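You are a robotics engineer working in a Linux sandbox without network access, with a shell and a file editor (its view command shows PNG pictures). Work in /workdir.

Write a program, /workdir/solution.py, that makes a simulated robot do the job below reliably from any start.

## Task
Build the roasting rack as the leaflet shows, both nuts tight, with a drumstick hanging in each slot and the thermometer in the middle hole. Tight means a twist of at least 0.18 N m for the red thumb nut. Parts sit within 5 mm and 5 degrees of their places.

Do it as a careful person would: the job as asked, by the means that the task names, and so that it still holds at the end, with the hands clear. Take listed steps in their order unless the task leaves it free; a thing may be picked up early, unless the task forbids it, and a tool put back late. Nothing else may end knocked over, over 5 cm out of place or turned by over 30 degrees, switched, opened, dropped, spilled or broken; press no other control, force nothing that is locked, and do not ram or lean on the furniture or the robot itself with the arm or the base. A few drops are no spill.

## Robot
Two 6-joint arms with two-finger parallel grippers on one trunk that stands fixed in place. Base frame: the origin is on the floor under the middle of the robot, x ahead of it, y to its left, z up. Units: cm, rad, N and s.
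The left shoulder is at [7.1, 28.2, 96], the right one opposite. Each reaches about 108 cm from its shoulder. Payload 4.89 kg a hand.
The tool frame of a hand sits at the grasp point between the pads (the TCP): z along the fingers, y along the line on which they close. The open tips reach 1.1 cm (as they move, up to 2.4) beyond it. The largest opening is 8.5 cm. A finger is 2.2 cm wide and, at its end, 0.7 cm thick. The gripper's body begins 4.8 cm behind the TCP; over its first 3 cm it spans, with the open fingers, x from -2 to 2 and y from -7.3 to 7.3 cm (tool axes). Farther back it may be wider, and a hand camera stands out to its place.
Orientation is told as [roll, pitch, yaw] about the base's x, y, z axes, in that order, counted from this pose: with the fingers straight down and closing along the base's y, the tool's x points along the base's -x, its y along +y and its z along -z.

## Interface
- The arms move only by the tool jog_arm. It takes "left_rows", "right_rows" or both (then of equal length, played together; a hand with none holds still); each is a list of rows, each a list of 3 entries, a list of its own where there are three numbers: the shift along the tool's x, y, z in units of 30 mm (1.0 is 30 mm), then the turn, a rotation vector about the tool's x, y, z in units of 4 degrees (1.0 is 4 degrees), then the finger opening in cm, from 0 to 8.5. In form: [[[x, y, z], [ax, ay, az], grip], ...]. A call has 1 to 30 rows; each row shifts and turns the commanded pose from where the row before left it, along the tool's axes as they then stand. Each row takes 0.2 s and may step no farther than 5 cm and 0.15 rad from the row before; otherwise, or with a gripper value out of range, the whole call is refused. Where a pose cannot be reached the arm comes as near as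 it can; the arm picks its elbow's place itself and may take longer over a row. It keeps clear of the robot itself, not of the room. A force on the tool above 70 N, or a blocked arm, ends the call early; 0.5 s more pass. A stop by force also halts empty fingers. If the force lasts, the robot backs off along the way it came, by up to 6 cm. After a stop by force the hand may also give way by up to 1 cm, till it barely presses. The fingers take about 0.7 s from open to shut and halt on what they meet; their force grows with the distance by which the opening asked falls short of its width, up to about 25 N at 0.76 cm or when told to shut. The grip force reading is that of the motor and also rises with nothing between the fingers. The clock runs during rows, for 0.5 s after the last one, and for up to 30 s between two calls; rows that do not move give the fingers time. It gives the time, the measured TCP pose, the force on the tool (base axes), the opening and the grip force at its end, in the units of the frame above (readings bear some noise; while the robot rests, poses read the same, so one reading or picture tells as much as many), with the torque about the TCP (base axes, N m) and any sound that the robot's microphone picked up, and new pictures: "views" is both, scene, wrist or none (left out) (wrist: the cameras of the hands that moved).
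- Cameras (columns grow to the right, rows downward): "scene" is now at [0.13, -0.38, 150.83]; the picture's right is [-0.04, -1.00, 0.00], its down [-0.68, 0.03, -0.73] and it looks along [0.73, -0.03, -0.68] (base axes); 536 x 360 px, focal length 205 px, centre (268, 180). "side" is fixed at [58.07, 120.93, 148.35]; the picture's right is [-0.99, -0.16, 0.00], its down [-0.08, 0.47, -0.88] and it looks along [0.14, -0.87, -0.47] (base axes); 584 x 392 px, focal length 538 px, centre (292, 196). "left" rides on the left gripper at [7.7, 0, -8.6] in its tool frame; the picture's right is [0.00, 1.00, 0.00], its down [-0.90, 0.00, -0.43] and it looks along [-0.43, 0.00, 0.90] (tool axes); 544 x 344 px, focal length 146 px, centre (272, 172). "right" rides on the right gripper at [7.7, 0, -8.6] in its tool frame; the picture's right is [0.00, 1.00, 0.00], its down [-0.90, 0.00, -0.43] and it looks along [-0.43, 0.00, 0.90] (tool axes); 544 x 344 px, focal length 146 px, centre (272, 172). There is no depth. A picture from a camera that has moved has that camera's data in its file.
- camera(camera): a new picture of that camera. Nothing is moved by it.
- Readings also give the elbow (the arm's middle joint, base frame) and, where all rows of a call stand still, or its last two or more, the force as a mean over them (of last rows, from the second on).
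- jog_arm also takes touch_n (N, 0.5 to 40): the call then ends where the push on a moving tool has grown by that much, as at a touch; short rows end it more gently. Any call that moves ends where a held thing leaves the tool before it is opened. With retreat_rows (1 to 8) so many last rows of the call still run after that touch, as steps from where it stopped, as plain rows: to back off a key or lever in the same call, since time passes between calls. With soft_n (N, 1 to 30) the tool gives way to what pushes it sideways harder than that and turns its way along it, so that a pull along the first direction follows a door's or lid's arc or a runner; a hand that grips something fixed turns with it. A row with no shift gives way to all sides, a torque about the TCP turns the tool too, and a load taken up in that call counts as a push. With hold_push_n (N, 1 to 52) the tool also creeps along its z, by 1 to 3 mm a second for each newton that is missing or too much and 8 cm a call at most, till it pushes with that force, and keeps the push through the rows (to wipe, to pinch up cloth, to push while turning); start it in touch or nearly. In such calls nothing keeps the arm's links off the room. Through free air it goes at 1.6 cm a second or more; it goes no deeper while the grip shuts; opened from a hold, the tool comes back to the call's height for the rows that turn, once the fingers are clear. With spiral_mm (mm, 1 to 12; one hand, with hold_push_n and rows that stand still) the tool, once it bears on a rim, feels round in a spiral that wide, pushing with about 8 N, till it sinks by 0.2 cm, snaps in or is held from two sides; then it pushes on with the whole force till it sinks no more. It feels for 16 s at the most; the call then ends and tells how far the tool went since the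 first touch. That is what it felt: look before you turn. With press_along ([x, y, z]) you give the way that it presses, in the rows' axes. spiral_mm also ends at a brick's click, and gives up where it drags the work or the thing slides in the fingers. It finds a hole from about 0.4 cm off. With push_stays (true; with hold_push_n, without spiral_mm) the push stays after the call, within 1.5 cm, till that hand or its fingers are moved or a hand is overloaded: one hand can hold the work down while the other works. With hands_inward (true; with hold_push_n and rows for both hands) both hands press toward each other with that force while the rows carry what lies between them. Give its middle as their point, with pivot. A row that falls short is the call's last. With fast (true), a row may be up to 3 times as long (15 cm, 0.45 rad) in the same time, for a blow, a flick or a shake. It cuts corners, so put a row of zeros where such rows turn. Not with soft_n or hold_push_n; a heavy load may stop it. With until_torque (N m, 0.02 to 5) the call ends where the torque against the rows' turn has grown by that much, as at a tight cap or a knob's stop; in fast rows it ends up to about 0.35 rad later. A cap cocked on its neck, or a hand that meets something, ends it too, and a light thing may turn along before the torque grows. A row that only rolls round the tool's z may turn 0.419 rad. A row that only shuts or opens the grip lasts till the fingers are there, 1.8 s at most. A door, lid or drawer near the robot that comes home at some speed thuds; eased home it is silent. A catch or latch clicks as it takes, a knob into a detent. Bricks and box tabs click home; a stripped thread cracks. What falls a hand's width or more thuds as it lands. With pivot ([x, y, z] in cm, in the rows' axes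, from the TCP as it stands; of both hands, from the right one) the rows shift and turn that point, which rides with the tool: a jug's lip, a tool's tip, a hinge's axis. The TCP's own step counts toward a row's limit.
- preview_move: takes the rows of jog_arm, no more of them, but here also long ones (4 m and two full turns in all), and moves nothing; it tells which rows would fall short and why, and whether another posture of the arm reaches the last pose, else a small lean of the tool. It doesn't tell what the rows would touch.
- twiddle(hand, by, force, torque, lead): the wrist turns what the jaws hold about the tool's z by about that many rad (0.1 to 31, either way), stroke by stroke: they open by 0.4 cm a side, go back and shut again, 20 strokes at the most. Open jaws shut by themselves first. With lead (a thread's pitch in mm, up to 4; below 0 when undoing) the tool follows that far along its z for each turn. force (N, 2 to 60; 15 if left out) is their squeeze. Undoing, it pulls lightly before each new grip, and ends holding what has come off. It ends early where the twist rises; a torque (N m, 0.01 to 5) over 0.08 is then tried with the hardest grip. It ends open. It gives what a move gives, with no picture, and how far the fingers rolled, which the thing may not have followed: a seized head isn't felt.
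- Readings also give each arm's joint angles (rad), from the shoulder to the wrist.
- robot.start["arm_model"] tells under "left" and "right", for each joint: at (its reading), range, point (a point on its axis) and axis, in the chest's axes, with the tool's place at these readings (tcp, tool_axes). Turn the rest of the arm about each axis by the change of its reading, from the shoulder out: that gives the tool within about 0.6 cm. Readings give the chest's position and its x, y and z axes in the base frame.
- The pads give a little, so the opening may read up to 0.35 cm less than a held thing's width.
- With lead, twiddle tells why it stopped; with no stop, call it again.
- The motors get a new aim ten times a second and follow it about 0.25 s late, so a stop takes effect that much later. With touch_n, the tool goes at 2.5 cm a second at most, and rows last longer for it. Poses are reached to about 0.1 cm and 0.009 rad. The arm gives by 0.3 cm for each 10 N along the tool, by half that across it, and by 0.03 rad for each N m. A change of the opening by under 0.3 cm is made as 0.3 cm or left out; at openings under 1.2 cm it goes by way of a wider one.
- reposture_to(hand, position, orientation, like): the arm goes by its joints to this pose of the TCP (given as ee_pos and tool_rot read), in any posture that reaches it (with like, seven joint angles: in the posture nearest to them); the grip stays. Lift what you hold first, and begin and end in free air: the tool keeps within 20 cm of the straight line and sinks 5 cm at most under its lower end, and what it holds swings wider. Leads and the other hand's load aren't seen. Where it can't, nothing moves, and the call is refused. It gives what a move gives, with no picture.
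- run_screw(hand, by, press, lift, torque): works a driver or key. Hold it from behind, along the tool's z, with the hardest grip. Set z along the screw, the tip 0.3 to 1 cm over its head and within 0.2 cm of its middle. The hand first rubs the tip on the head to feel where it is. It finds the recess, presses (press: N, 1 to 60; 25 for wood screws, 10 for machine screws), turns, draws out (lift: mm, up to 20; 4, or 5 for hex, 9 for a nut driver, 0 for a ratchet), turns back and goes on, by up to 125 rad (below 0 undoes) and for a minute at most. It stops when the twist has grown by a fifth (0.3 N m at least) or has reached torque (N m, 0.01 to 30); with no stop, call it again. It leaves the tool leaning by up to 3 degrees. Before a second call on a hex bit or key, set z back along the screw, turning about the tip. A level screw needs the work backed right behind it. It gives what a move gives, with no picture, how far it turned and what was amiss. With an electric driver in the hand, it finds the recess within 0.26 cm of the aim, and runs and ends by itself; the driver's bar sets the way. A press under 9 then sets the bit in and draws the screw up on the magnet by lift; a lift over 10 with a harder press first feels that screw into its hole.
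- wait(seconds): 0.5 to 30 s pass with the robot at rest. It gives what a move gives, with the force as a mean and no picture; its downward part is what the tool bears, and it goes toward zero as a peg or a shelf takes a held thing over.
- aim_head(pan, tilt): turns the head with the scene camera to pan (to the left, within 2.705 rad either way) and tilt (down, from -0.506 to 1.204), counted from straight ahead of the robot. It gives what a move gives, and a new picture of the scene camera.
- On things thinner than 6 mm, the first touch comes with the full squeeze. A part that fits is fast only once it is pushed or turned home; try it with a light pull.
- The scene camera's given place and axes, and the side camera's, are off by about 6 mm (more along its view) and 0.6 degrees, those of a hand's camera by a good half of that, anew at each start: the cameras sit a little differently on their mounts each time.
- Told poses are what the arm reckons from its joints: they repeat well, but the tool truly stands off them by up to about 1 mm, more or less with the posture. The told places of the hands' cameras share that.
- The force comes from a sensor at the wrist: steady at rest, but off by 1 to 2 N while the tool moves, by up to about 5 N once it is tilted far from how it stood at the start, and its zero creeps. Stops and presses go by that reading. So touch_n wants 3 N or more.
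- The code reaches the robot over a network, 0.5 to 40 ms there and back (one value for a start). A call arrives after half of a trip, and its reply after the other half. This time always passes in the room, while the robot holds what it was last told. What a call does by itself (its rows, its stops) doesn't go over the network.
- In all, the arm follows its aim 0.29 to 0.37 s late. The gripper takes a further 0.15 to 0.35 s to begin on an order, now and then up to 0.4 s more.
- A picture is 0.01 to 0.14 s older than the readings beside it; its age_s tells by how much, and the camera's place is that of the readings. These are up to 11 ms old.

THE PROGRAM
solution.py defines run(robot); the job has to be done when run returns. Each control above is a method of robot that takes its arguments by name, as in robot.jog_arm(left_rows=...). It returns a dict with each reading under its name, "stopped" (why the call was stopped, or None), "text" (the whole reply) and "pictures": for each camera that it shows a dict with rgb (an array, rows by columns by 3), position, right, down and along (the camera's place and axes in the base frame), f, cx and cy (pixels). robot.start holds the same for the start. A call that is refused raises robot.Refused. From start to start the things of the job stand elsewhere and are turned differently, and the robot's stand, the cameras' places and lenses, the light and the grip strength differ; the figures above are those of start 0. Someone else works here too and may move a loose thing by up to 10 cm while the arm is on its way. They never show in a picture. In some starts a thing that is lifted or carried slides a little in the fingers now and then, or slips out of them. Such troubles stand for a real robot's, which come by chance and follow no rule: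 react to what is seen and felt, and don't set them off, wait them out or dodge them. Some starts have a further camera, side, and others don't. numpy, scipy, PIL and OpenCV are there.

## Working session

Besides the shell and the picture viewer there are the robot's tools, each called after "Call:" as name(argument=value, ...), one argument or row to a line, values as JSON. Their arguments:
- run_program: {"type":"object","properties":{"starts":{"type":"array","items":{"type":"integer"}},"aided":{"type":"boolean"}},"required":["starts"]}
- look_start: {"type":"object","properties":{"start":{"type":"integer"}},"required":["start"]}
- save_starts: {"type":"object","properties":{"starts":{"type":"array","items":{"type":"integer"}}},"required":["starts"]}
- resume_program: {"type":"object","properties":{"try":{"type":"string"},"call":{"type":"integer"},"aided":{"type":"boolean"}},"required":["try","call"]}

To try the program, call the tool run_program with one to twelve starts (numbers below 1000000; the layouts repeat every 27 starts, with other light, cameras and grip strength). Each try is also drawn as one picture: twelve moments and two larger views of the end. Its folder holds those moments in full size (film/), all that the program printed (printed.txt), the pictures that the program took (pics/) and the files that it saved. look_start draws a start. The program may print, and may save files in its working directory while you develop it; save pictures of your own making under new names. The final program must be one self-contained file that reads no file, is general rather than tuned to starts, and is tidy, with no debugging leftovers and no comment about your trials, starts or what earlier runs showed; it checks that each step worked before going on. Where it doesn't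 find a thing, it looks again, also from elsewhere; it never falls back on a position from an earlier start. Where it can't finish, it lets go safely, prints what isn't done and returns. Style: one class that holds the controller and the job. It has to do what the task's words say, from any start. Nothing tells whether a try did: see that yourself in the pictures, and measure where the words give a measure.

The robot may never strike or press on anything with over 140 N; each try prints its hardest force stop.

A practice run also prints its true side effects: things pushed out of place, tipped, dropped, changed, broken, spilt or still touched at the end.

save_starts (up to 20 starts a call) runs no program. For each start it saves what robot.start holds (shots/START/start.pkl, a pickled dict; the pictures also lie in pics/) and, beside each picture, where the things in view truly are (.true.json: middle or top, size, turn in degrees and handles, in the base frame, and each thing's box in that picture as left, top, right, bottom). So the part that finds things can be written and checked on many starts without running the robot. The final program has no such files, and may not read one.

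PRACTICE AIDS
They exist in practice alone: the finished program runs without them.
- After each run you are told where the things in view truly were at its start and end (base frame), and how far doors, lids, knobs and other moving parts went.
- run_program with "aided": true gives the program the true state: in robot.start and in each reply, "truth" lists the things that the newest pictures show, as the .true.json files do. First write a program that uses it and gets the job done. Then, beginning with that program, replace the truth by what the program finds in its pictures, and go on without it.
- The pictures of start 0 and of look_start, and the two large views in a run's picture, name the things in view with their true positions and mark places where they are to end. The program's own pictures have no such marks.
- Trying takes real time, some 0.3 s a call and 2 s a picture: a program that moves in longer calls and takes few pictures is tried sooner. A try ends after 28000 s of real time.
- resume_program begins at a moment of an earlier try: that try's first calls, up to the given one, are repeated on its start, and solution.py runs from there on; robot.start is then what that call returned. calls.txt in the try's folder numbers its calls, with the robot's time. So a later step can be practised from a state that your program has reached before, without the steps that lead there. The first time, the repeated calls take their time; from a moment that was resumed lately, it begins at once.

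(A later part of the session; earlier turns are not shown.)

Call:
run_program(
  starts=[208,209,210,211,212,213,214,215],
)

```text
start 208: the program ran to its end; ended at 1359 s after 669 calls; force stops 0; side effects: none; picture: runs/048_start208/film.png
truly, at the start (base frame, cm): rack post middle [75.5, 44.5, 84.6], turned -90.0 degrees; rack post middle [75.5, 37.5, 84.6], turned -90.0 degrees; slotted rail middle [102.0, 6.0, 77.0], turned -90.0 degrees; spiced drumstick middle [92.0, 46.0, 77.9], turned -90.0 degrees; spiced drumstick middle [92.0, 39.4, 77.9], turned -90.0 degrees; spiced drumstick middle [92.0, 32.8, 77.9], turned -90.0 degrees; spiced drumstick middle [92.0, -20.8, 77.9], turned -90.0 degrees; spiced drumstick middle [92.0, -27.4, 77.9], turned -90.0 degrees; spiced drumstick middle [92.0, -34.0, 77.9], turned -90.0 degrees; oven thermometer middle [75.5, -32.5, 80.1], turned -90.0 degrees; red thumb nut middle [79.4, -18.1, 76.2], turned -12.0 degrees; red thumb nut middle [70.8, -17.1, 76.2], turned 0.0 degrees; right grocery cupboard drawer middle [23.8, 88.7, 78.3], slid to 0.0 (shut 0.0, open 36.0)
truly, at the end (base frame, cm): rack post middle [89.1, 24.6, 84.6], turned -93.0 degrees; rack post middle [88.3, -12.5, 84.6], turned -93.0 degrees; slotted rail middle [88.4, 6.0, 92.5], turned -91.0 degrees; spiced drumstick middle [87.5, 8.9, 87.8], turned -89.0 degrees; spiced drumstick middle [87.6, 14.5, 87.8], turned -64.0 degrees; spiced drumstick middle [87.8, 20.2, 87.8], turned -64.0 degrees; spiced drumstick middle [87.1, -8.3, 87.8], turned -78.0 degrees; spiced drumstick middle [87.3, -2.6, 87.8], turned -82.0 degrees; spiced drumstick middle [87.4, 3.2, 87.8], turned -66.0 degrees; oven thermometer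 middle [90.0, 5.9, 90.0], turned -91.0 degrees; red thumb nut middle [88.2, -12.5, 93.5], turned -30.0 degrees; red thumb nut middle [89.0, 24.6, 93.5], turned -22.0 degrees
truly, parts that move: right grocery cupboard drawer slides from 0 (shut) to 360 (open) mm: 0 at the start, 0 to 0 on the way, 0 at the end
The rack is built.

start 209: the program ran to its end; ended at 1561 s after 691 calls; force stops 0; side effects: none; picture: runs/048_start209/film.png
truly, at the start (base frame, cm): rack post middle [70.5, 34.5, 84.6], turned -90.0 degrees; rack post middle [70.5, 27.5, 84.6], turned -90.0 degrees; slotted rail middle [97.0, -4.0, 77.0], turned -90.0 degrees; spiced drumstick middle [87.0, 36.0, 77.9], turned -90.0 degrees; spiced drumstick middle [87.0, 29.4, 77.9], turned -90.0 degrees; spiced drumstick middle [87.0, 22.8, 77.9], turned -90.0 degrees; spiced drumstick middle [87.0, -30.8, 77.9], turned -90.0 degrees; spiced drumstick middle [87.0, -37.4, 77.9], turned -90.0 degrees; spiced drumstick middle [87.0, -44.0, 77.9], turned -90.0 degrees; oven thermometer middle [70.5, -42.5, 80.1], turned -90.0 degrees; red thumb nut middle [65.0, -24.6, 76.2], turned -40.0 degrees; red thumb nut middle [100.9, -28.7, 76.2], turned 55.0 degrees; white prep board middle [83.0, -4.0, 78.4], turned -90.0 degrees; drip pan middle [84.5, -4.0, 77.2], turned -90.0 degrees; ribbed meat tray middle [87.0, -37.4, 76.3], turned -90.0 degrees
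truly, at the end (base frame, cm): rack post middle [84.1, 14.6, 84.6], turned -92.0 degrees; rack post middle [84.0, -22.6, 84.6], turned -92.0 degrees; slotted rail middle [83.8, -3.9, 92.5], turned -90.0 degrees; spiced drumstick middle [82.9, 4.7, 87.8], turned -99.0 degrees; spiced drumstick middle [82.9, -1.0, 87.8], turned -76.0 degrees; spiced drumstick middle [82.9, 10.4, 87.8], turned -69.0 degrees; spiced drumstick middle [82.9, -18.0, 87.8], turned -77.0 degrees; spiced drumstick middle [82.9, -12.3, 87.8], turned -74.0 degrees; spiced drumstick middle [82.9, -6.7, 87.8], turned -64.0 degrees; oven thermometer middle [85.6, -3.8, 89.9], turned -90.0 degrees; red thumb nut middle [84.0, -22.6, 93.5], turned -62.0 degrees; red thumb nut middle [84.1, 14.6, 93.5], turned 17.0 degrees
Trouble with the left nut: the right arm has no clear way.
The rack is built.

start 210: the program ran to its end; ended at 1602 s after 663 calls; force stops 0; side effects: none; picture: runs/048_start210/film.png
truly, at the start (base frame, cm): rack post middle [75.5, 44.5, 84.6], turned -90.0 degrees; rack post middle [75.5, 37.5, 84.6], turned -90.0 degrees; slotted rail middle [102.0, 6.0, 77.0], turned -90.0 degrees; spiced drumstick middle [92.0, 46.0, 77.9], turned -90.0 degrees; spiced drumstick middle [92.0, 39.4, 77.9], turned -90.0 degrees; spiced drumstick middle [92.0, 32.8, 77.9], turned -90.0 degrees; spiced drumstick middle [92.0, -20.8, 77.9], turned -90.0 degrees; spiced drumstick middle [92.0, -27.4, 77.9], turned -90.0 degrees; spiced drumstick middle [92.0, -34.0, 77.9], turned -90.0 degrees; oven thermometer middle [75.5, -32.5, 80.1], turned -90.0 degrees; red thumb nut middle [73.2, 0.6, 76.2], turned -35.0 degrees; red thumb nut middle [76.8,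 -12.4, 76.2], turned 104.0 degrees; ribbed meat tray middle [92.0, -27.4, 76.3], turned -90.0 degrees; ribbed meat tray middle [92.0, 39.4, 76.3], turned -90.0 degrees; white prep board middle [88.0, 6.0, 78.4], turned -90.0 degrees
truly, at the end (base frame, cm): rack post middle [89.1, 24.6, 84.6], turned -92.0 degrees; rack post middle [88.5, -12.5, 84.6], turned -91.0 degrees; slotted rail middle [88.5, 6.0, 92.5], turned -91.0 degrees; spiced drumstick middle [92.0, 46.0, 77.9], turned -90.0 degrees; spiced drumstick middle [92.0, 39.4, 77.9], turned -90.0 degrees; spiced drumstick middle [92.0, 32.8, 77.9], turned -90.0 degrees; spiced drumstick middle [87.3, -8.1, 87.8], turned -80.0 degrees; spiced drumstick middle [87.4, -2.4, 87.8], turned -79.0 degrees; spiced drumstick middle [87.5, 3.2, 87.8], turned -65.0 degrees; oven thermometer middle [75.5, -32.5, 80.1], turned -90.0 degrees; red thumb nut middle [89.1, 24.6, 93.5], turned -44.0 degrees; red thumb nut middle [88.5, -12.5, 93.5], turned 76.0 degrees
Trouble with the drumstick in slot 1: the drumstick 3 does not sit in its place.
Stopped, as the drumstick 3 was not found again. Not done: the drumstick in slot 1, the drumstick in slot 4, the drumstick in slot 5, the drumstick in slot 6, the thermometer.

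start 211: the program ran to its end; ended at 1391 s after 649 calls; force stops 0; side effects: none; picture: runs/048_start211/film.png
truly, at the start (base frame, cm): rack post middle [70.5, 49.5, 84.6], turned -90.0 degrees; rack post middle [70.5, 42.5, 84.6], turned -90.0 degrees; slotted rail middle [97.0, 11.0, 77.0], turned -90.0 degrees; spiced drumstick middle [87.0, 51.0, 77.9], turned -90.0 degrees; spiced drumstick middle [87.0, 44.4, 77.9], turned -90.0 degrees; spiced drumstick middle [87.0, 37.8, 77.9], turned -90.0 degrees; spiced drumstick middle [87.0, -15.8, 77.9], turned -90.0 degrees; spiced drumstick middle [87.0, -22.4, 77.9], turned -90.0 degrees; spiced drumstick middle [87.0, -29.0, 77.9], turned -90.0 degrees; oven thermometer middle [70.5, -27.5, 80.1], turned -90.0 degrees; red thumb nut middle [63.2, 0.7, 75.2], turned 92.0 degrees; red thumb nut middle [73.1, -7.3, 76.2], turned 137.0 degrees; ribbed meat tray middle [87.0, 44.4, 76.3], turned -90.0 degrees; white prep board middle [83.0, 11.0, 78.4], turned -90.0 degrees; drip pan middle [84.5, 11.0, 77.2], turned -90.0 degrees
truly, at the end (base frame, cm): rack post middle [84.0, 29.8, 84.6], turned -92.0 degrees; rack post middle [84.1, -7.4, 84.6], turned -91.0 degrees; slotted rail middle [83.8, 11.2, 92.5], turned -90.0 degrees; spiced drumstick middle [82.9, 19.7, 87.8], turned -99.0 degrees; spiced drumstick middle [82.8, 14.0, 87.8], turned -99.0 degrees; spiced drumstick middle [82.7, 25.4, 87.8], turned -69.0 degrees; spiced drumstick middle [83.0, -2.9, 87.8], turned -82.0 degrees; spiced drumstick middle [82.9, 2.7, 87.8], turned -82.0 degrees; spiced drumstick middle [82.9, 8.4, 87.8], turned -63.0 degrees; oven thermometer middle [85.4, 11.1, 89.9], turned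 -85.0 degrees; red thumb nut middle [84.0, 29.8, 93.5], turned -78.0 degrees; red thumb nut middle [84.1, -7.4, 93.5], turned 109.0 degrees
The rack is built.

start 212: the program ran to its end; ended at 1318 s after 620 calls; force stops 0; side effects: none; picture: runs/048_start212/film.png
truly, at the start (base frame, cm): rack post middle [70.5, 39.5, 84.6], turned -90.0 degrees; rack post middle [70.5, 32.5, 84.6], turned -90.0 degrees; slotted rail middle [97.0, 1.0, 77.0], turned -90.0 degrees; spiced drumstick middle [87.0, 41.0, 77.9], turned -90.0 degrees; spiced drumstick middle [87.0, 34.4, 77.9], turned -90.0 degrees; spiced drumstick middle [87.0, 27.8, 77.9], turned -90.0 degrees; spiced drumstick middle [87.0, -25.8, 77.9], turned -90.0 degrees; spiced drumstick middle [87.0, -32.4, 77.9], turned -90.0 degrees; spiced drumstick middle [87.0, -39.0, 77.9], turned -90.0 degrees; oven thermometer middle [70.5, -37.5, 80.1], turned -90.0 degrees; red thumb nut middle [69.9, -10.7, 76.2], turned -26.0 degrees; red thumb nut middle [71.2, -25.6, 76.2], turned 73.0 degrees; ribbed meat tray middle [87.0, 34.4, 76.3], turned -90.0 degrees
truly, at the end (base frame, cm): rack post middle [84.0, 19.7, 84.6], turned -92.0 degrees; rack post middle [84.2, -17.5, 84.6], turned -90.0 degrees; slotted rail middle [84.0, 1.2, 92.5], turned -89.0 degrees; spiced drumstick middle [83.0, 4.0, 87.8], turned -92.0 degrees; spiced drumstick middle [82.9, 9.7, 87.8], turned -75.0 degrees; spiced drumstick middle [82.9, 15.3, 87.8], turned -69.0 degrees; spiced drumstick middle [83.2, -13.0, 87.8], turned -81.0 degrees; spiced drumstick middle [83.2, -7.3, 87.8], turned -74.0 degrees; spiced drumstick middle [83.1, -1.7, 87.8], turned -63.0 degrees; oven thermometer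 middle [85.6, 1.2, 89.9], turned -90.0 degrees; red thumb nut middle [84.0, 19.7, 93.5], turned -40.0 degrees; red thumb nut middle [84.2, -17.5, 93.5], turned 49.0 degrees
The rack is built.

start 213: the program ran to its end; ended at 1355 s after 644 calls; force stops 0; side effects: none; picture: runs/048_start213/film.png
truly, at the start (base frame, cm): rack post middle [70.5, 39.5, 84.6], turned -90.0 degrees; rack post middle [70.5, 32.5, 84.6], turned -90.0 degrees; slotted rail middle [97.0, 1.0, 77.0], turned -90.0 degrees; spiced drumstick middle [87.0, 41.0, 77.9], turned -90.0 degrees; spiced drumstick middle [87.0, 34.4, 77.9], turned -90.0 degrees; spiced drumstick middle [87.0, 27.8, 77.9], turned -90.0 degrees; spiced drumstick middle [87.0, -25.8, 77.9], turned -90.0 degrees; spiced drumstick middle [87.0, -32.4, 77.9], turned -90.0 degrees; spiced drumstick middle [87.0, -39.0, 77.9], turned -90.0 degrees; oven thermometer middle [70.5, -37.5, 80.1], turned -90.0 degrees; red thumb nut middle [73.6, -17.7, 76.2], turned -58.0 degrees; red thumb nut middle [71.2, -8.9, 76.2], turned 17.0 degrees; ribbed meat tray middle [87.0, 34.4, 76.3], turned -90.0 degrees; ribbed meat tray middle [87.0, -32.4, 76.3], turned -90.0 degrees
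truly, at the end (base frame, cm): rack post middle [84.1, 19.6, 84.6], turned -91.0 degrees; rack post middle [84.3, -17.6, 84.6], turned -91.0 degrees; slotted rail middle [84.0, 1.1, 92.5], turned -89.0 degrees; spiced drumstick middle [83.0, 3.9, 87.8], turned -92.0 degrees; spiced drumstick middle [83.0, 9.5, 87.8], turned -74.0 degrees; spiced drumstick middle [82.8, 15.3, 87.8], turned -68.0 degrees; spiced drumstick middle [83.2, -13.2, 87.8], turned -80.0 degrees; spiced drumstick middle [83.2, -7.4, 87.8], turned -73.0 degrees; spiced drumstick middle [83.1, -1.8, 87.8], turned -63.0 degrees; oven thermometer middle [85.6, 1.1, 89.9], turned -90.0 degrees; red thumb nut middle [84.3, -17.6, 93.5], turned -75.0 degrees; red thumb nut middle [84.1, 19.6, 93.5], turned -70.0 degrees
The rack is built.

start 214: the program ran to its end; ended at 1337 s after 625 calls; force stops 0; side effects: none; picture: runs/048_start214/film.png
truly, at the start (base frame, cm): rack post middle [75.5, 34.5, 84.6], turned -90.0 degrees; rack post middle [75.5, 27.5, 84.6], turned -90.0 degrees; slotted rail middle [102.0, -4.0, 77.0], turned -90.0 degrees; spiced drumstick middle [92.0, 36.0, 77.9], turned -90.0 degrees; spiced drumstick middle [92.0, 29.4, 77.9], turned -90.0 degrees; spiced drumstick middle [92.0, 22.8, 77.9], turned -90.0 degrees; spiced drumstick middle [92.0, -30.8, 77.9], turned -90.0 degrees; spiced drumstick middle [92.0, -37.4, 77.9], turned -90.0 degrees; spiced drumstick middle [92.0, -44.0, 77.9], turned -90.0 degrees; oven thermometer middle [75.5, -42.5, 80.1], turned -90.0 degrees; red thumb nut middle [72.3, 0.3, 76.2], turned -29.0 degrees; red thumb nut middle [80.1, -31.7, 76.2], turned -43.0 degrees
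truly, at the end (base frame, cm): rack post middle [89.2, 14.9, 84.6], turned -92.0 degrees; rack post middle [89.2, -22.4, 84.6], turned -91.0 degrees; slotted rail middle [89.0, -3.7, 92.5], turned -90.0 degrees; spiced drumstick middle [88.1, -0.8, 87.8], turned -86.0 degrees; spiced drumstick middle [87.9, 4.7, 87.8], turned -68.0 degrees; spiced drumstick middle [87.8, 10.5, 87.8], turned -69.0 degrees; spiced drumstick middle [88.2, -17.8, 87.8], turned -80.0 degrees; spiced drumstick middle [88.1, -12.1, 87.8], turned -87.0 degrees; spiced drumstick middle [88.1, -6.5, 87.8], turned -64.0 degrees; oven thermometer middle [90.8, -3.7, 89.9], turned -90.0 degrees; red thumb nut middle [89.2, 14.9, 93.5], turned -58.0 degrees; red thumb nut middle [89.2, -22.4, 93.5], turned -59.0 degrees
The rack is built.

start 215: the program ran to its end; ended at 1333 s after 634 calls; force stops 0; side effects: none; picture: runs/048_start215/film.png
truly, at the start (base frame, cm): rack post middle [75.5, 49.5, 84.6], turned -90.0 degrees; rack post middle [75.5, 42.5, 84.6], turned -90.0 degrees; slotted rail middle [102.0, 11.0, 77.0], turned -90.0 degrees; spiced drumstick middle [92.0, 51.0, 77.9], turned -90.0 degrees; spiced drumstick middle [92.0, 44.4, 77.9], turned -90.0 degrees; spiced drumstick middle [92.0, 37.8, 77.9], turned -90.0 degrees; spiced drumstick middle [92.0, -15.8, 77.9], turned -90.0 degrees; spiced drumstick middle [92.0, -22.4, 77.9], turned -90.0 degrees; spiced drumstick middle [92.0, -29.0, 77.9], turned -90.0 degrees; oven thermometer middle [75.5, -27.5, 80.1], turned -90.0 degrees; red thumb nut middle [77.5, 13.6, 76.2], turned -112.0 degrees; red thumb nut middle [72.1, 12.7, 76.2], turned 110.0 degrees
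truly, at the end (base frame, cm): rack post middle [89.1, 29.7, 84.6], turned -93.0 degrees; rack post middle [88.4, -7.5, 84.6], turned -91.0 degrees; slotted rail middle [88.5, 11.0, 92.5], turned -91.0 degrees; spiced drumstick middle [87.6, 13.8, 87.8], turned -88.0 degrees; spiced drumstick middle [87.6, 19.6, 87.8], turned -64.0 degrees; spiced drumstick middle [87.8, 25.3, 87.8], turned -65.0 degrees; spiced drumstick middle [87.0, -3.2, 87.8], turned -84.0 degrees; spiced drumstick middle [87.5, 8.2, 87.8], turned -90.0 degrees; spiced drumstick middle [87.4, 2.6, 87.8], turned -58.0 degrees; oven thermometer middle [90.1, 11.0, 89.9], turned -90.0 degrees; red thumb nut middle [89.1, 29.7, 93.5], turned -135.0 degrees; red thumb nut middle [88.4, -7.5, 93.5], turned 88.0 degrees
The rack is built.
```

```bash
cd /workdir; cat tools/replay.py tools/calls.py; grep -n camera runs/048_start210/calls.txt | awk -F'[: ]' '{printf "%s(%s) ",$2,$3}' | cut -c1-2500
```

```text
"exec; Replay(run): serves the recorded pictures of a final-build run. .stock() replays take_stock, .views(calls)"
exec(open('/workdir/tools/off.py').read())
sys.path.insert(0,'/workdir/tools')
import json
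from calls import pics
class Replay(RackBuilder):
    def __init__(s,run):
        r={'time':0}
        for h in SIDE: r.update({h+'_ee_pos':at(PARK[h]),h+'_tool_rot':[0,0,0],h+'_finger_gap':8.5,h+'_grasp_force':0,h+'_wrist_force':[0,0,0]})
        super().__init__(Record(start=r,Refused=KeyError,camera=s.serve)); s.P=pics(run); s.next=0
    def call(s,*a,**k): pass
    def put(s,h,T): s.reading[h+'_ee_pos']=at(T); s.reading[h+'_tool_rot']=Rotation.from_matrix(T[:3,:3]@DOWNWARD).as_euler('xyz')
    def move(s,h,T,*a,**k): s.put(h,T)
    go=move
    def watch(s,*a): pass
    def serve(s,camera):
        s.at=min(c for c in s.P if c>=s.next); s.next=s.at+1; p=s.P[s.at]; j=json.load(open(p[:-4]+'.json')); assert camera in p,(camera,s.at,p)
        j['rgb']=s.raw=cv2.imread(p)[:,:,::-1].copy()
        if camera in SIDE: s.put(camera,frame(j['position'],Rotation.from_matrix(np.column_stack([j[k] for k in('right','down','along')])).as_matrix())@inv(CAMERA))
        return {'pictures':{camera:j}}
    def look(s,c): v=super().look(c); v.raw=s.raw; v.call=s.at; return v
    def views(s,a,b,gap=None):
        V=[]
        for c,p in s.P.items():
            if a<=c<=b:
                h=p.split('_')[-1][:-4]; s.next=c
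                if gap is not None: s.reading[h+'_finger_gap']=gap
                V.append(s.look(h))
        return V
    def stock(s):
        import os; f='/tmp/stock_%s.pkl'%list(s.P.values())[0].split('/')[-3]
        if not os.path.exists(f):
            s.take_stock(); pickle.dump((s.mount,[dict(name=t.name,kind=t.kind,pose=t.pose,seated=t.seated) for t in s.things]),open(f,'wb'))
        s.mount,T=pickle.load(open(f,'rb')); s.things=[]
        for t in T: s.things.append(thing(t['name'],t['kind'],t['pose'])); s.things[-1].seated=t['seated']
        s.pan,s.board=s.parts('pan')[0],s.parts('board')[0]
        for h in SIDE: s.put(h,PARK[h])
    def build_till(s,name,order=lambda p:p.pose[1,3]):
        for seat in s.seats():
            if name in seat.name: return seat
            p=min([p for p in s.parts(seat.kind) if not p.seated],key=order); p.pose=seat.final(); p.seated=True
"calls.py RUN from to [cols] [scale]: montage of the pictures of those calls -> v/a.png"
import sys,glob,json,cv2,numpy as np,os
def pics(run):
    calls=[l.split() for l in open(f'/workdir/runs/{run}/calls.txt')]
    cams=[int(c[0]) for c in calls if c[0].isdigit() and c[3]=='camera']
    P=sorted([p for p in glob.glob(f'/workdir/runs/{run}/pics/*.png') if not os.path.basename(p).startswith('000')],key=lambda p:int(os.path.basename(p).split('_')[0]))
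    assert len(P)==len(cams),(len(P),len(cams))
    return dict(zip(cams,P))
if __name__=='__main__':
    run,a,b=sys.argv[1],int(sys.argv[2]),int(sys.argv[3]); cols=int(sys.argv[4]) if len(sys.argv)>4 else 2; sc=float(sys.argv[5]) if len(sys.argv)>5 else 1
    ims=[]
    for c,p in pics(run).items():
        if a<=c<=b:
            im=cv2.resize(cv2.imread(p),None,fx=sc,fy=sc,interpolation=cv2.INTER_CUBIC if sc>1 else cv2.INTER_AREA); j=json.load(open(p[:-4]+'.json'))
            cv2.putText(im,f'{c} {os.path.basename(p)}',(4,16),0,.55,(0,255,255),2); ims.append(im); print(c,p[-14:],np.round(j['position'],2),np.round(j['along'],2) if 'along' in j else list(j))
    while len(ims)%cols: ims.append(0*ims[0])
    cv2.imwrite('/workdir/v/a.png',np.vstack([np.hstack(ims[i:i+cols]) for i in range(0,len(ims),cols)]))
4(5.3) 6(6.4) 8(7.5) 11(13.8) 14(16.6) 17(19.5) 20(24.2) 23(28.8) 26(33.5) 29(37.4) 33(47.1) 36(49.9) 39(52.8) 42(57.5) 45(62.1) 48(66.8) 51(70.6) 56(106.0) 59(109.8) 62(116.6) 66(130.2) 69(134.0) 72(140.7) 76(150.3) 79(152.4) 86(161.6) 93(191.7) 95(192.8) 97(193.9) 99(195.0) 102(197.7) 104(198.7) 112(213.8) 114(214.9) 118(221.8) 121(223.9) 128(233.3) 134(252.6) 136(253.7) 138(254.8) 140(255.8) 143(258.5) 145(259.6) 153(273.8) 155(274.9) 161(290.3) 164(292.5) 174(309.5) 177(313.2) 186(326.6) 189(332.2) 192(334.3) 202(353.8) 204(354.9) 207(357.8) 209(358.9) 301(715.9) 304(721.7) 307(723.8) 317(742.1) 319(743.2) 322(746.0) 324(747.1) 366(993.4) 369(1004.2) 372(1006.2) 386(1032.9) 388(1034.0) 391(1036.9) 393(1038.0) 397(1044.2) 399(1045.3) 412(1073.3) 414(1074.4) 418(1086.0) 421(1088.2) 436(1113.4) 438(1114.5) 441(1117.4) 443(1118.5) 447(1125.0) 449(1126.1) 462(1154.4) 464(1155.5) 469(1166.0) 473(1172.1) 477(1178.1) 481(1188.5) 484(1190.5) 499(1217.0) 501(1218.1) 504(1221.0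) 506(1222.1) 510(1228.3) 512(1229.4) 525(1257.1) 527(1258.2) 531(1267.7) 534(1274.8) 538(1283.0) 541(1286.4) 544(1289.2) 547(1292.1) 550(1296.8) 553(1301.4) 556(1306.1) 559(1310.0) 563(1347.8) 568(1356.2) 572(1362.1) 575(1369.2) 578(1372.0) 581(1374.9) 584(1379.6) 587(1384.2) 590(1388.9) 593(1392.9) 597(1430.2) 601(1436.2) 606(1445.9) 609(1453.3) 612(1456.2) 615(1459.1) 618(1463.8) 621(1468.4) 624(1473.1) 627(1477.0) 631(1515.2) 634(1518.1) 637(1520.9) 640(1525.6) 643(1530.3) 646(1535.9) 649(1539.8) 653(1579.6) 658(1588.4) 662(1594.6) 
```

```bash
cd /workdir && python tools/calls.py 048_start210 510 538 2 1
```

```text
510 s/561_left.png [ 74.12  -6.64 104.52] [ 0.46  0.46 -0.76]
512 /563_right.png [75.09 -9.05 81.73] [0.97 0.08 0.21]
525 /577_right.png [70.32 -9.36 89.34] [0.98 0.08 0.2 ]
527 s/579_left.png [ 81.3    4.92 101.54] [ 0.75 -0.43 -0.49]
531 /583_right.png [ 74.19 -12.71  94.54] [ 0.44  0.75 -0.49]
534 /586_right.png [78.09  2.   94.58] [ 0.01 -0.87 -0.49]
538 /590_right.png [ 81.68 -24.66  96.5 ] [ 0.75  0.43 -0.5 ]
```

View /workdir/v/a.png

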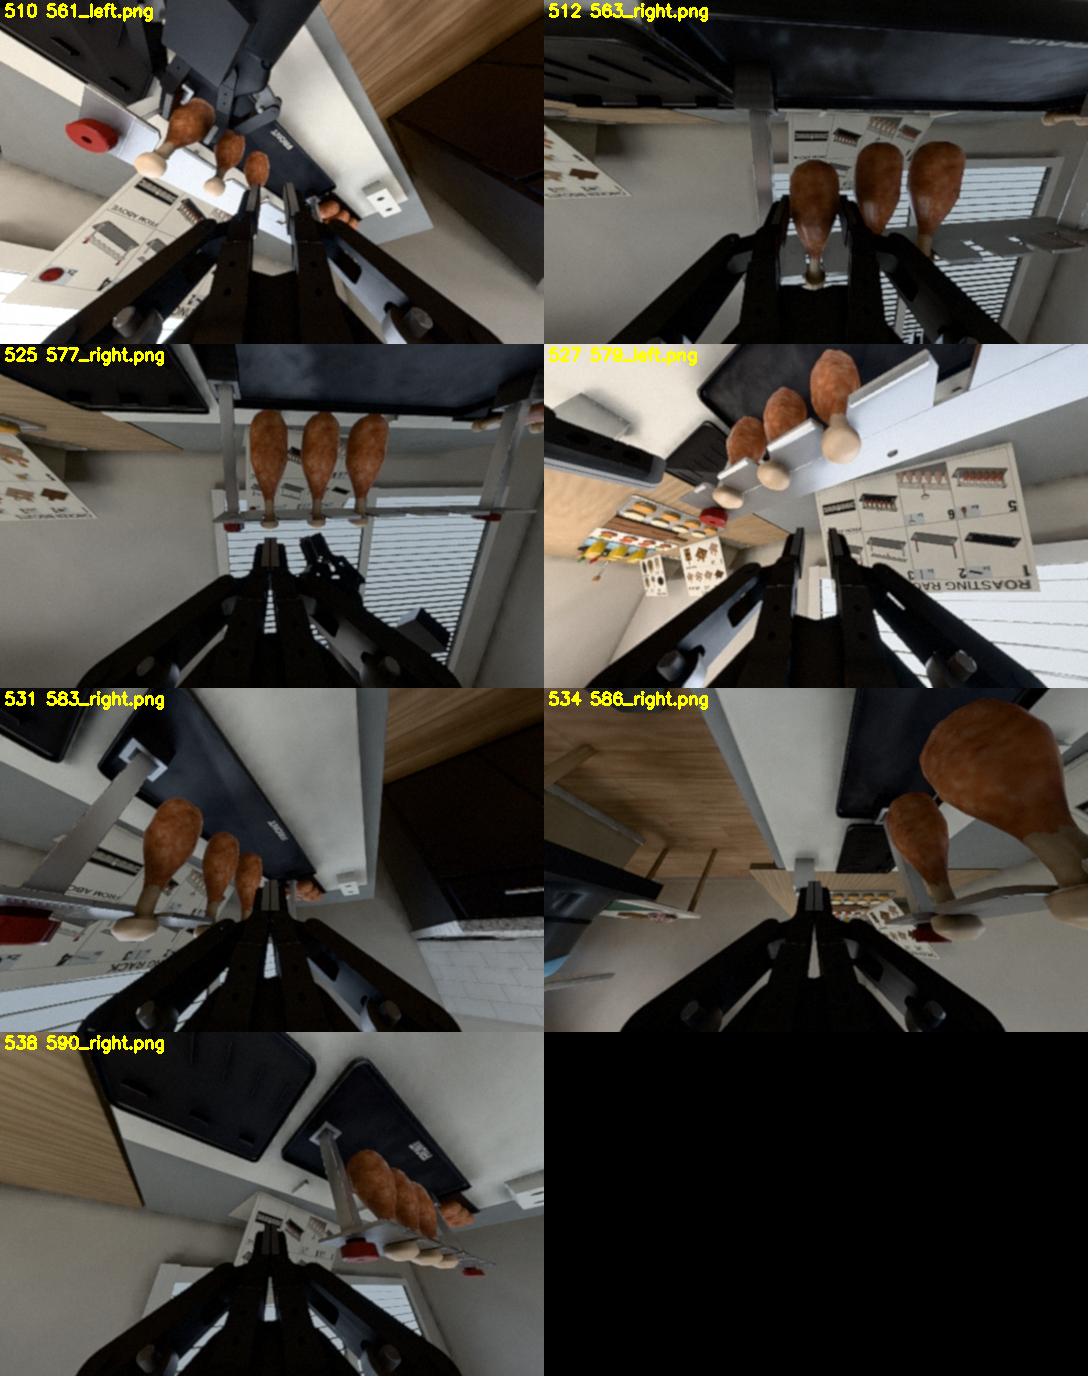

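```bash
cd /workdir; ls; ls tools; cat tools/replay.py; wc -l src/*
```

```text
__pycache__
backup
dev
dev_collect.py
dev_survey.py
lib.py
pics
rack.py
runs
shots
solution.py
src
start0
tools
v
build.py
calls.py
d.sh
devtail.py
drift.py
dv.py
ed.py
ends.py
grips.py
griptest.py
griptest2.py
heads.py
idset.py
logv.py
moddrift.py
mont.py
mv.py
off.py
prof.py
pulls.py
railfit.py
refit.py
replay.py
resume.py
shift.py
sim.py
simall.sh
simcase.py
simfall.py
slotfit.py
slotroom.py
st.py
state.py
stress.py
summ.py
survey.py
sv.py
vis.py
"exec; Replay(run): serves the recorded pictures of a final-build run. .stock() replays take_stock, .views(calls)"
exec(open('/workdir/tools/off.py').read())
sys.path.insert(0,'/workdir/tools')
import json
from calls import pics
class Replay(RackBuilder):
    def __init__(s,run):
        r={'time':0}
        for h in SIDE: r.update({h+'_ee_pos':at(PARK[h]),h+'_tool_rot':[0,0,0],h+'_finger_gap':8.5,h+'_grasp_force':0,h+'_wrist_force':[0,0,0]})
        super().__init__(Record(start=r,Refused=KeyError,camera=s.serve)); s.P=pics(run); s.next=0
    def call(s,*a,**k): pass
    def put(s,h,T): s.reading[h+'_ee_pos']=at(T); s.reading[h+'_tool_rot']=Rotation.from_matrix(T[:3,:3]@DOWNWARD).as_euler('xyz')
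    def move(s,h,T,*a,**k): s.put(h,T)
    go=move
    def watch(s,*a): pass
    def serve(s,camera):
        s.at=min(c for c in s.P if c>=s.next); s.next=s.at+1; p=s.P[s.at]; j=json.load(open(p[:-4]+'.json')); assert camera in p,(camera,s.at,p)
        j['rgb']=s.raw=cv2.imread(p)[:,:,::-1].copy()
        if camera in SIDE: s.put(camera,frame(j['position'],Rotation.from_matrix(np.column_stack([j[k] for k in('right','down','along')])).as_matrix())@inv(CAMERA))
        return {'pictures':{camera:j}}
    def look(s,c): v=super().look(c); v.raw=s.raw; v.call=s.at; return v
    def views(s,a,b,gap=None):
        V=[]
        for c,p in s.P.items():
            if a<=c<=b:
                h=p.split('_')[-1][:-4]; s.next=c
                if gap is not None: s.reading[h+'_finger_gap']=gap
                V.append(s.look(h))
        return V
    def stock(s):
        import os; f='/tmp/stock_%s.pkl'%list(s.P.values())[0].split('/')[-3]
        if not os.path.exists(f):
            s.take_stock(); pickle.dump((s.mount,[dict(name=t.name,kind=t.kind,pose=t.pose,seated=t.seated) for t in s.things]),open(f,'wb'))
        s.mount,T=pickle.load(open(f,'rb')); s.things=[]
        for t in T: s.things.append(thing(t['name'],t['kind'],t['pose'])); s.things[-1].seated=t['seated']
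        s.pan,s.board=s.parts('pan')[0],s.parts('board')[0]
        for h in SIDE: s.put(h,PARK[h])
    def build_till(s,name,order=lambda p:p.pose[1,3]):
        for seat in s.seats():
            if name in seat.name: return seat
            p=min([p for p in s.parts(seat.kind) if not p.seated],key=order); p.pose=seat.final(); p.seated=True
  195 src/a_geometry.py
   89 src/b_shapes.py
  139 src/c_parts.py
  167 src/d_vision.py
  151 src/e_handling.py
  892 src/f_job.py
 1633 total
```

```bash
cd /workdir; cat src/d_vision.py
```

```text
GLOW = 0.5                          # pixels by which a whole outline may seem too wide or too narrow


def project(view, points):
    local = (points - view.pose[:3, 3]) @ view.pose[:3, :3]
    depth = np.maximum(local[..., 2], 0.1)
    return view.centre + view.f * local[..., :2] / depth[..., None], depth


def read(image, pixels):
    flat = pixels.reshape(-1, 2).astype(np.float32)
    block = np.pad(flat, ((0, 1024 - len(flat) % 1024), (0, 0))).reshape(-1, 1024, 2)
    values = cv2.remap(image, block, None, cv2.INTER_LINEAR)
    return values.reshape((-1,) + image.shape[2:])[:len(flat)].reshape(pixels.shape[:-1] + image.shape[2:])


def draw(view, shape, pose, blockers=None):
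    """The outline of a part as one view has it: places, pixels, outward normals, tints."""
    outline = shape(at(inv(pose), at(view.pose)))
    if blockers is not None:
        outline = outline[~hidden(at(view.pose), at(pose, outline[:, :3]), np.vstack([blockers, view.other_arm]))]
    points = at(pose, outline[:, :3])
    pixels = project(view, points)[0]
    along, outward = (project(view, points + 0.01 * outline[:, k:k + 3] @ pose[:3, :3].T)[0] - pixels
                      for k in (3, 6))
    normals = unit(along[:, ::-1] * (1, -1))
    normals *= np.where(np.sum(normals * outward, 1) < 0, -1, 1)[:, None]
    return points, pixels, normals, outline[:, 9:]


def coloured(view, pixels, hue):
    """Which pixels are in this range of hue (0 is red, 1 yellow), and which show the room at all."""
    colour, free = read(view.rgb, pixels), read(view.free, pixels) > 0.9
    red, green, blue = np.moveaxis(colour, -1, 0)
    yellow = (green - blue) / np.maximum(red - blue, 0.01)
    return free & (colour @ RED > 0.2 * (red + 0.05)) & (hue[0] < yellow) & (yellow < hue[1]), free


def filling(views, nut, hue=(-0.5, 0.4)):
    """The share of a nut's outline that has its red just inside, and not just outside."""
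    agreeing, count = 0, 0
    for view in views:
        _, pixels, normals, tint = draw(view, nut.shape, nut.pose, nut.blockers)
        inside, _ = coloured(view, pixels - 1.5 * normals, hue)
        outside, free = coloured(view, pixels + 1.2 * normals, hue)
        free &= tint[:, 0] > 0
        agreeing, count = agreeing + np.sum(free & inside & ~outside), count + free.sum()
    return agreeing / max(count, 1)


def shading(views, pose):
    """The share of the light and dark within a nut's outline that its faces account for."""
    shares = []
    for view in views:
        centre, depth = project(view, at(pose, NUT_HEIGHT / 2 * Z))
        span = np.linspace(-2.4, 2.4, 41) * view.f / depth
        pixels, camera = centre + np.dstack(np.meshgrid(span, span)), inv(pose) @ view.pose
        rays = unit(np.dstack([(pixels - view.centre) / view.f, np.ones(pixels.shape[:2])])) @ camera[:3, :3].T
        faces = nut_faces(at(camera), rays)
        inner = cv2.erode((faces > 0) * read(view.free, pixels), np.ones((5, 5))) > 0.9
        if inner.sum() > 30:
            faces, light = faces[inner], np.log(read(view.rgb, pixels).sum(-1) + 0.1)[inner]
            means = np.bincount(faces, light) / np.maximum(np.bincount(faces), 1)
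            shares.append(means[faces].var() / (light.var() + 1e-9))
    return np.mean(shares or [0])


def contrast(slope, tint):
    """The strength of an edge, from the colour's slope along its outward normal."""
    signed = np.maximum(-np.sum(slope * tint, -1), 0)
    return np.where(tint.any(-1), signed, np.sqrt(np.mean(slope ** 2, -1)))


def rate(views, shape, pose, shifts=np.zeros((1, 3)), blur=1.0, blockers=None):
    """How well the outline shows (0 to 1) with the part at each of these shifts."""
    total, count, everything = np.zeros(len(shifts)), np.zeros(len(shifts)), 0
    for view in views:
        if blur not in view.slopes:
            soft = cv2.GaussianBlur(view.rgb, (0, 0), blur)
            view.slopes[blur] = [cv2.Scharr(soft, -1, *d) * (blur / 32) for d in ((1, 0), (0, 1))]
        points, _, normals, tint = draw(view, shape, pose, blockers)
        if not len(points):
            continue
        everything += len(points)
        nx, ny = normals[:, :1].astype(np.float32), normals[:, 1:].astype(np.float32)
        for first in range(0, len(shifts), 500):
            batch = slice(first, first + 500)
            pixels = project(view, points + shifts[batch, None])[0]
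            gx, gy = (read(s, pixels) for s in view.slopes[blur])
            across = contrast(gx * nx + gy * ny, tint.astype(np.float32))
            edge = np.maximum(across - 2.5 * np.sqrt(np.mean((gx * ny - gy * nx) ** 2, -1)) - 0.001, 0)
            free = read(view.free, pixels)
            total[batch] += np.sum(free * edge / (edge + 0.008), 1)
            count[batch] += np.sum(free, 1)
    return total / np.maximum(count, 0.4 * everything + 1)


def edge_offsets(view, pixels, normals, tint, width):
    """For each sample, how far along its normal the likeliest edge lies, and its weight."""
    steps = np.arange(-2 * width - 1.5, 2 * width + 1.6, 0.5)
    spots = pixels[:, None] + steps[:, None] * normals[:, None]
    along = normals[:, None, ::-1] * (1, -1)
    colour = sum(read(view.rgb, spots + k * along) for k in (-1, 0, 1)) / 3
    strength = contrast(colour[:, 2:] - colour[:, :-2], tint[:, None])
    before, here, after = strength[:, :-2], strength[:, 1:-1], strength[:, 2:]
    bend = np.minimum(before + after - 2 * here, -1e-9)
    place = steps[2:-2] + np.clip(0.25 * (before - after) / bend, -0.25, 0.25)
    firm = np.maximum(here - 0.008, 0)
    weight = ((here >= before) & (here > after)) * firm / (firm + 0.04) * np.exp(-0.5 * (place / width) ** 2)
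    best = np.arange(len(pixels)), weight.argmax(1)
    return place[best], weight[best]


def fit(parts, views, widths=(3, 2, 2, 1.4, 1, 1, 0.7, 0.7), mount=None):
    """Moves each part (shape, pose, play) till its outline lies on the edges in the views.

    Play is how far the pose may be off along and about the axes of the part's hinge, in cm
    and degrees. Given a mount's play, the place of the views' camera is fitted as well, and
    its correction returned. Each part gets a support (0 to 1) that tells how well it shows.
    """
    plays = np.ravel([p.play for p in parts] + [np.zeros(6) if mount is None else mount])
    scale = np.maximum(plays, 1e-5) * np.tile([1, 1, 1] + [np.pi / 180] * 3, len(parts) + 1)
    starts, cameras = [p.pose for p in parts], [v.pose for v in views]
    state = np.zeros(len(scale))
    for width in widths:
        normal, pull = np.diag(scale ** -2), -state / scale ** 2
        for k, part in enumerate(parts):
            found, wanted = 0.0, 0
            for view in views:
                points, pixels, normals, tint = draw(view, part.shape, part.pose, part.blockers)
                depth = project(view, points)[1]
                usable = (read(view.free, pixels) > 0.9) & (depth > 2)
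                if usable.sum() < 3:
                    continue
                points, pixels, normals, tint, depth = (a[usable] for a in (points, pixels, normals, tint, depth))
                offset, weight = edge_offsets(view, pixels, normals, tint, width)
                found, wanted = found + weight.sum(), wanted + len(weight)
                lever = np.column_stack([view.f * normals, -np.sum(normals * (pixels - view.centre), 1)])
                slope = lever / depth[:, None] @ view.pose[:3, :3].T
                rows = np.zeros((len(points), len(scale)))
                for column, pose, sign in ((6 * k, part.pose @ part.hinge, 1), (6 * len(parts), view.pose, -1)):
                    rows[:, column:column + 3] = sign * slope @ pose[:3, :3]
                    rows[:, column + 3:column + 6] = sign * np.cross(points - at(pose), slope) @ pose[:3, :3]
                weight = weight / (1 + weight.sum() / 20) / (0.4 * max(width, 1)) ** 2
                weighted = weight[:, None] * (rows - weight @ rows / (weight.sum() + GLOW ** -2))
                normal += weighted.T @ rows
                pull += weighted.T @ offset
            part.support = found / max(wanted, 12)
        state += np.linalg.solve(normal, pull)
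        for k, part in enumerate(parts):
            part.pose = starts[k] @ part.hinge @ twist(state[6 * k:6 * k + 6]) @ inv(part.hinge)
        for view, camera in zip(views, cameras):
            view.pose = camera @ twist(state[-6:])
    return twist(state[-6:])


def mask_fingers(view, tool, gap):
    inner, tip = gap / 2 - 0.1, finger_reach(gap) + 0.1
    finger = np.array([(1.1, inner, tip), (1.1, inner + 1, tip), (1.1, inner + 1.5, tip - 0.8),
                       (1.1, inner + 1.6, tip - 3.5), (1.1, inner + 3.3, tip - 4.1), (1.1, inner + 3.7, tip - 5),
                       (1.1, 7.7, -7.5), (1.1, 0, -7.5), (1.1, 0, -4.8), (1.1, 0.6 * inner - 0.2, -4.8),
                       (-1.1, inner, tip - 4), (-1.1, inner, tip)])
    for side in (-1, 1):
        corners = project(view, at(tool, finger * (1, side, 1)))[0]
        cv2.fillPoly(view.free, [np.round(corners).astype(np.int32)], 0)
```

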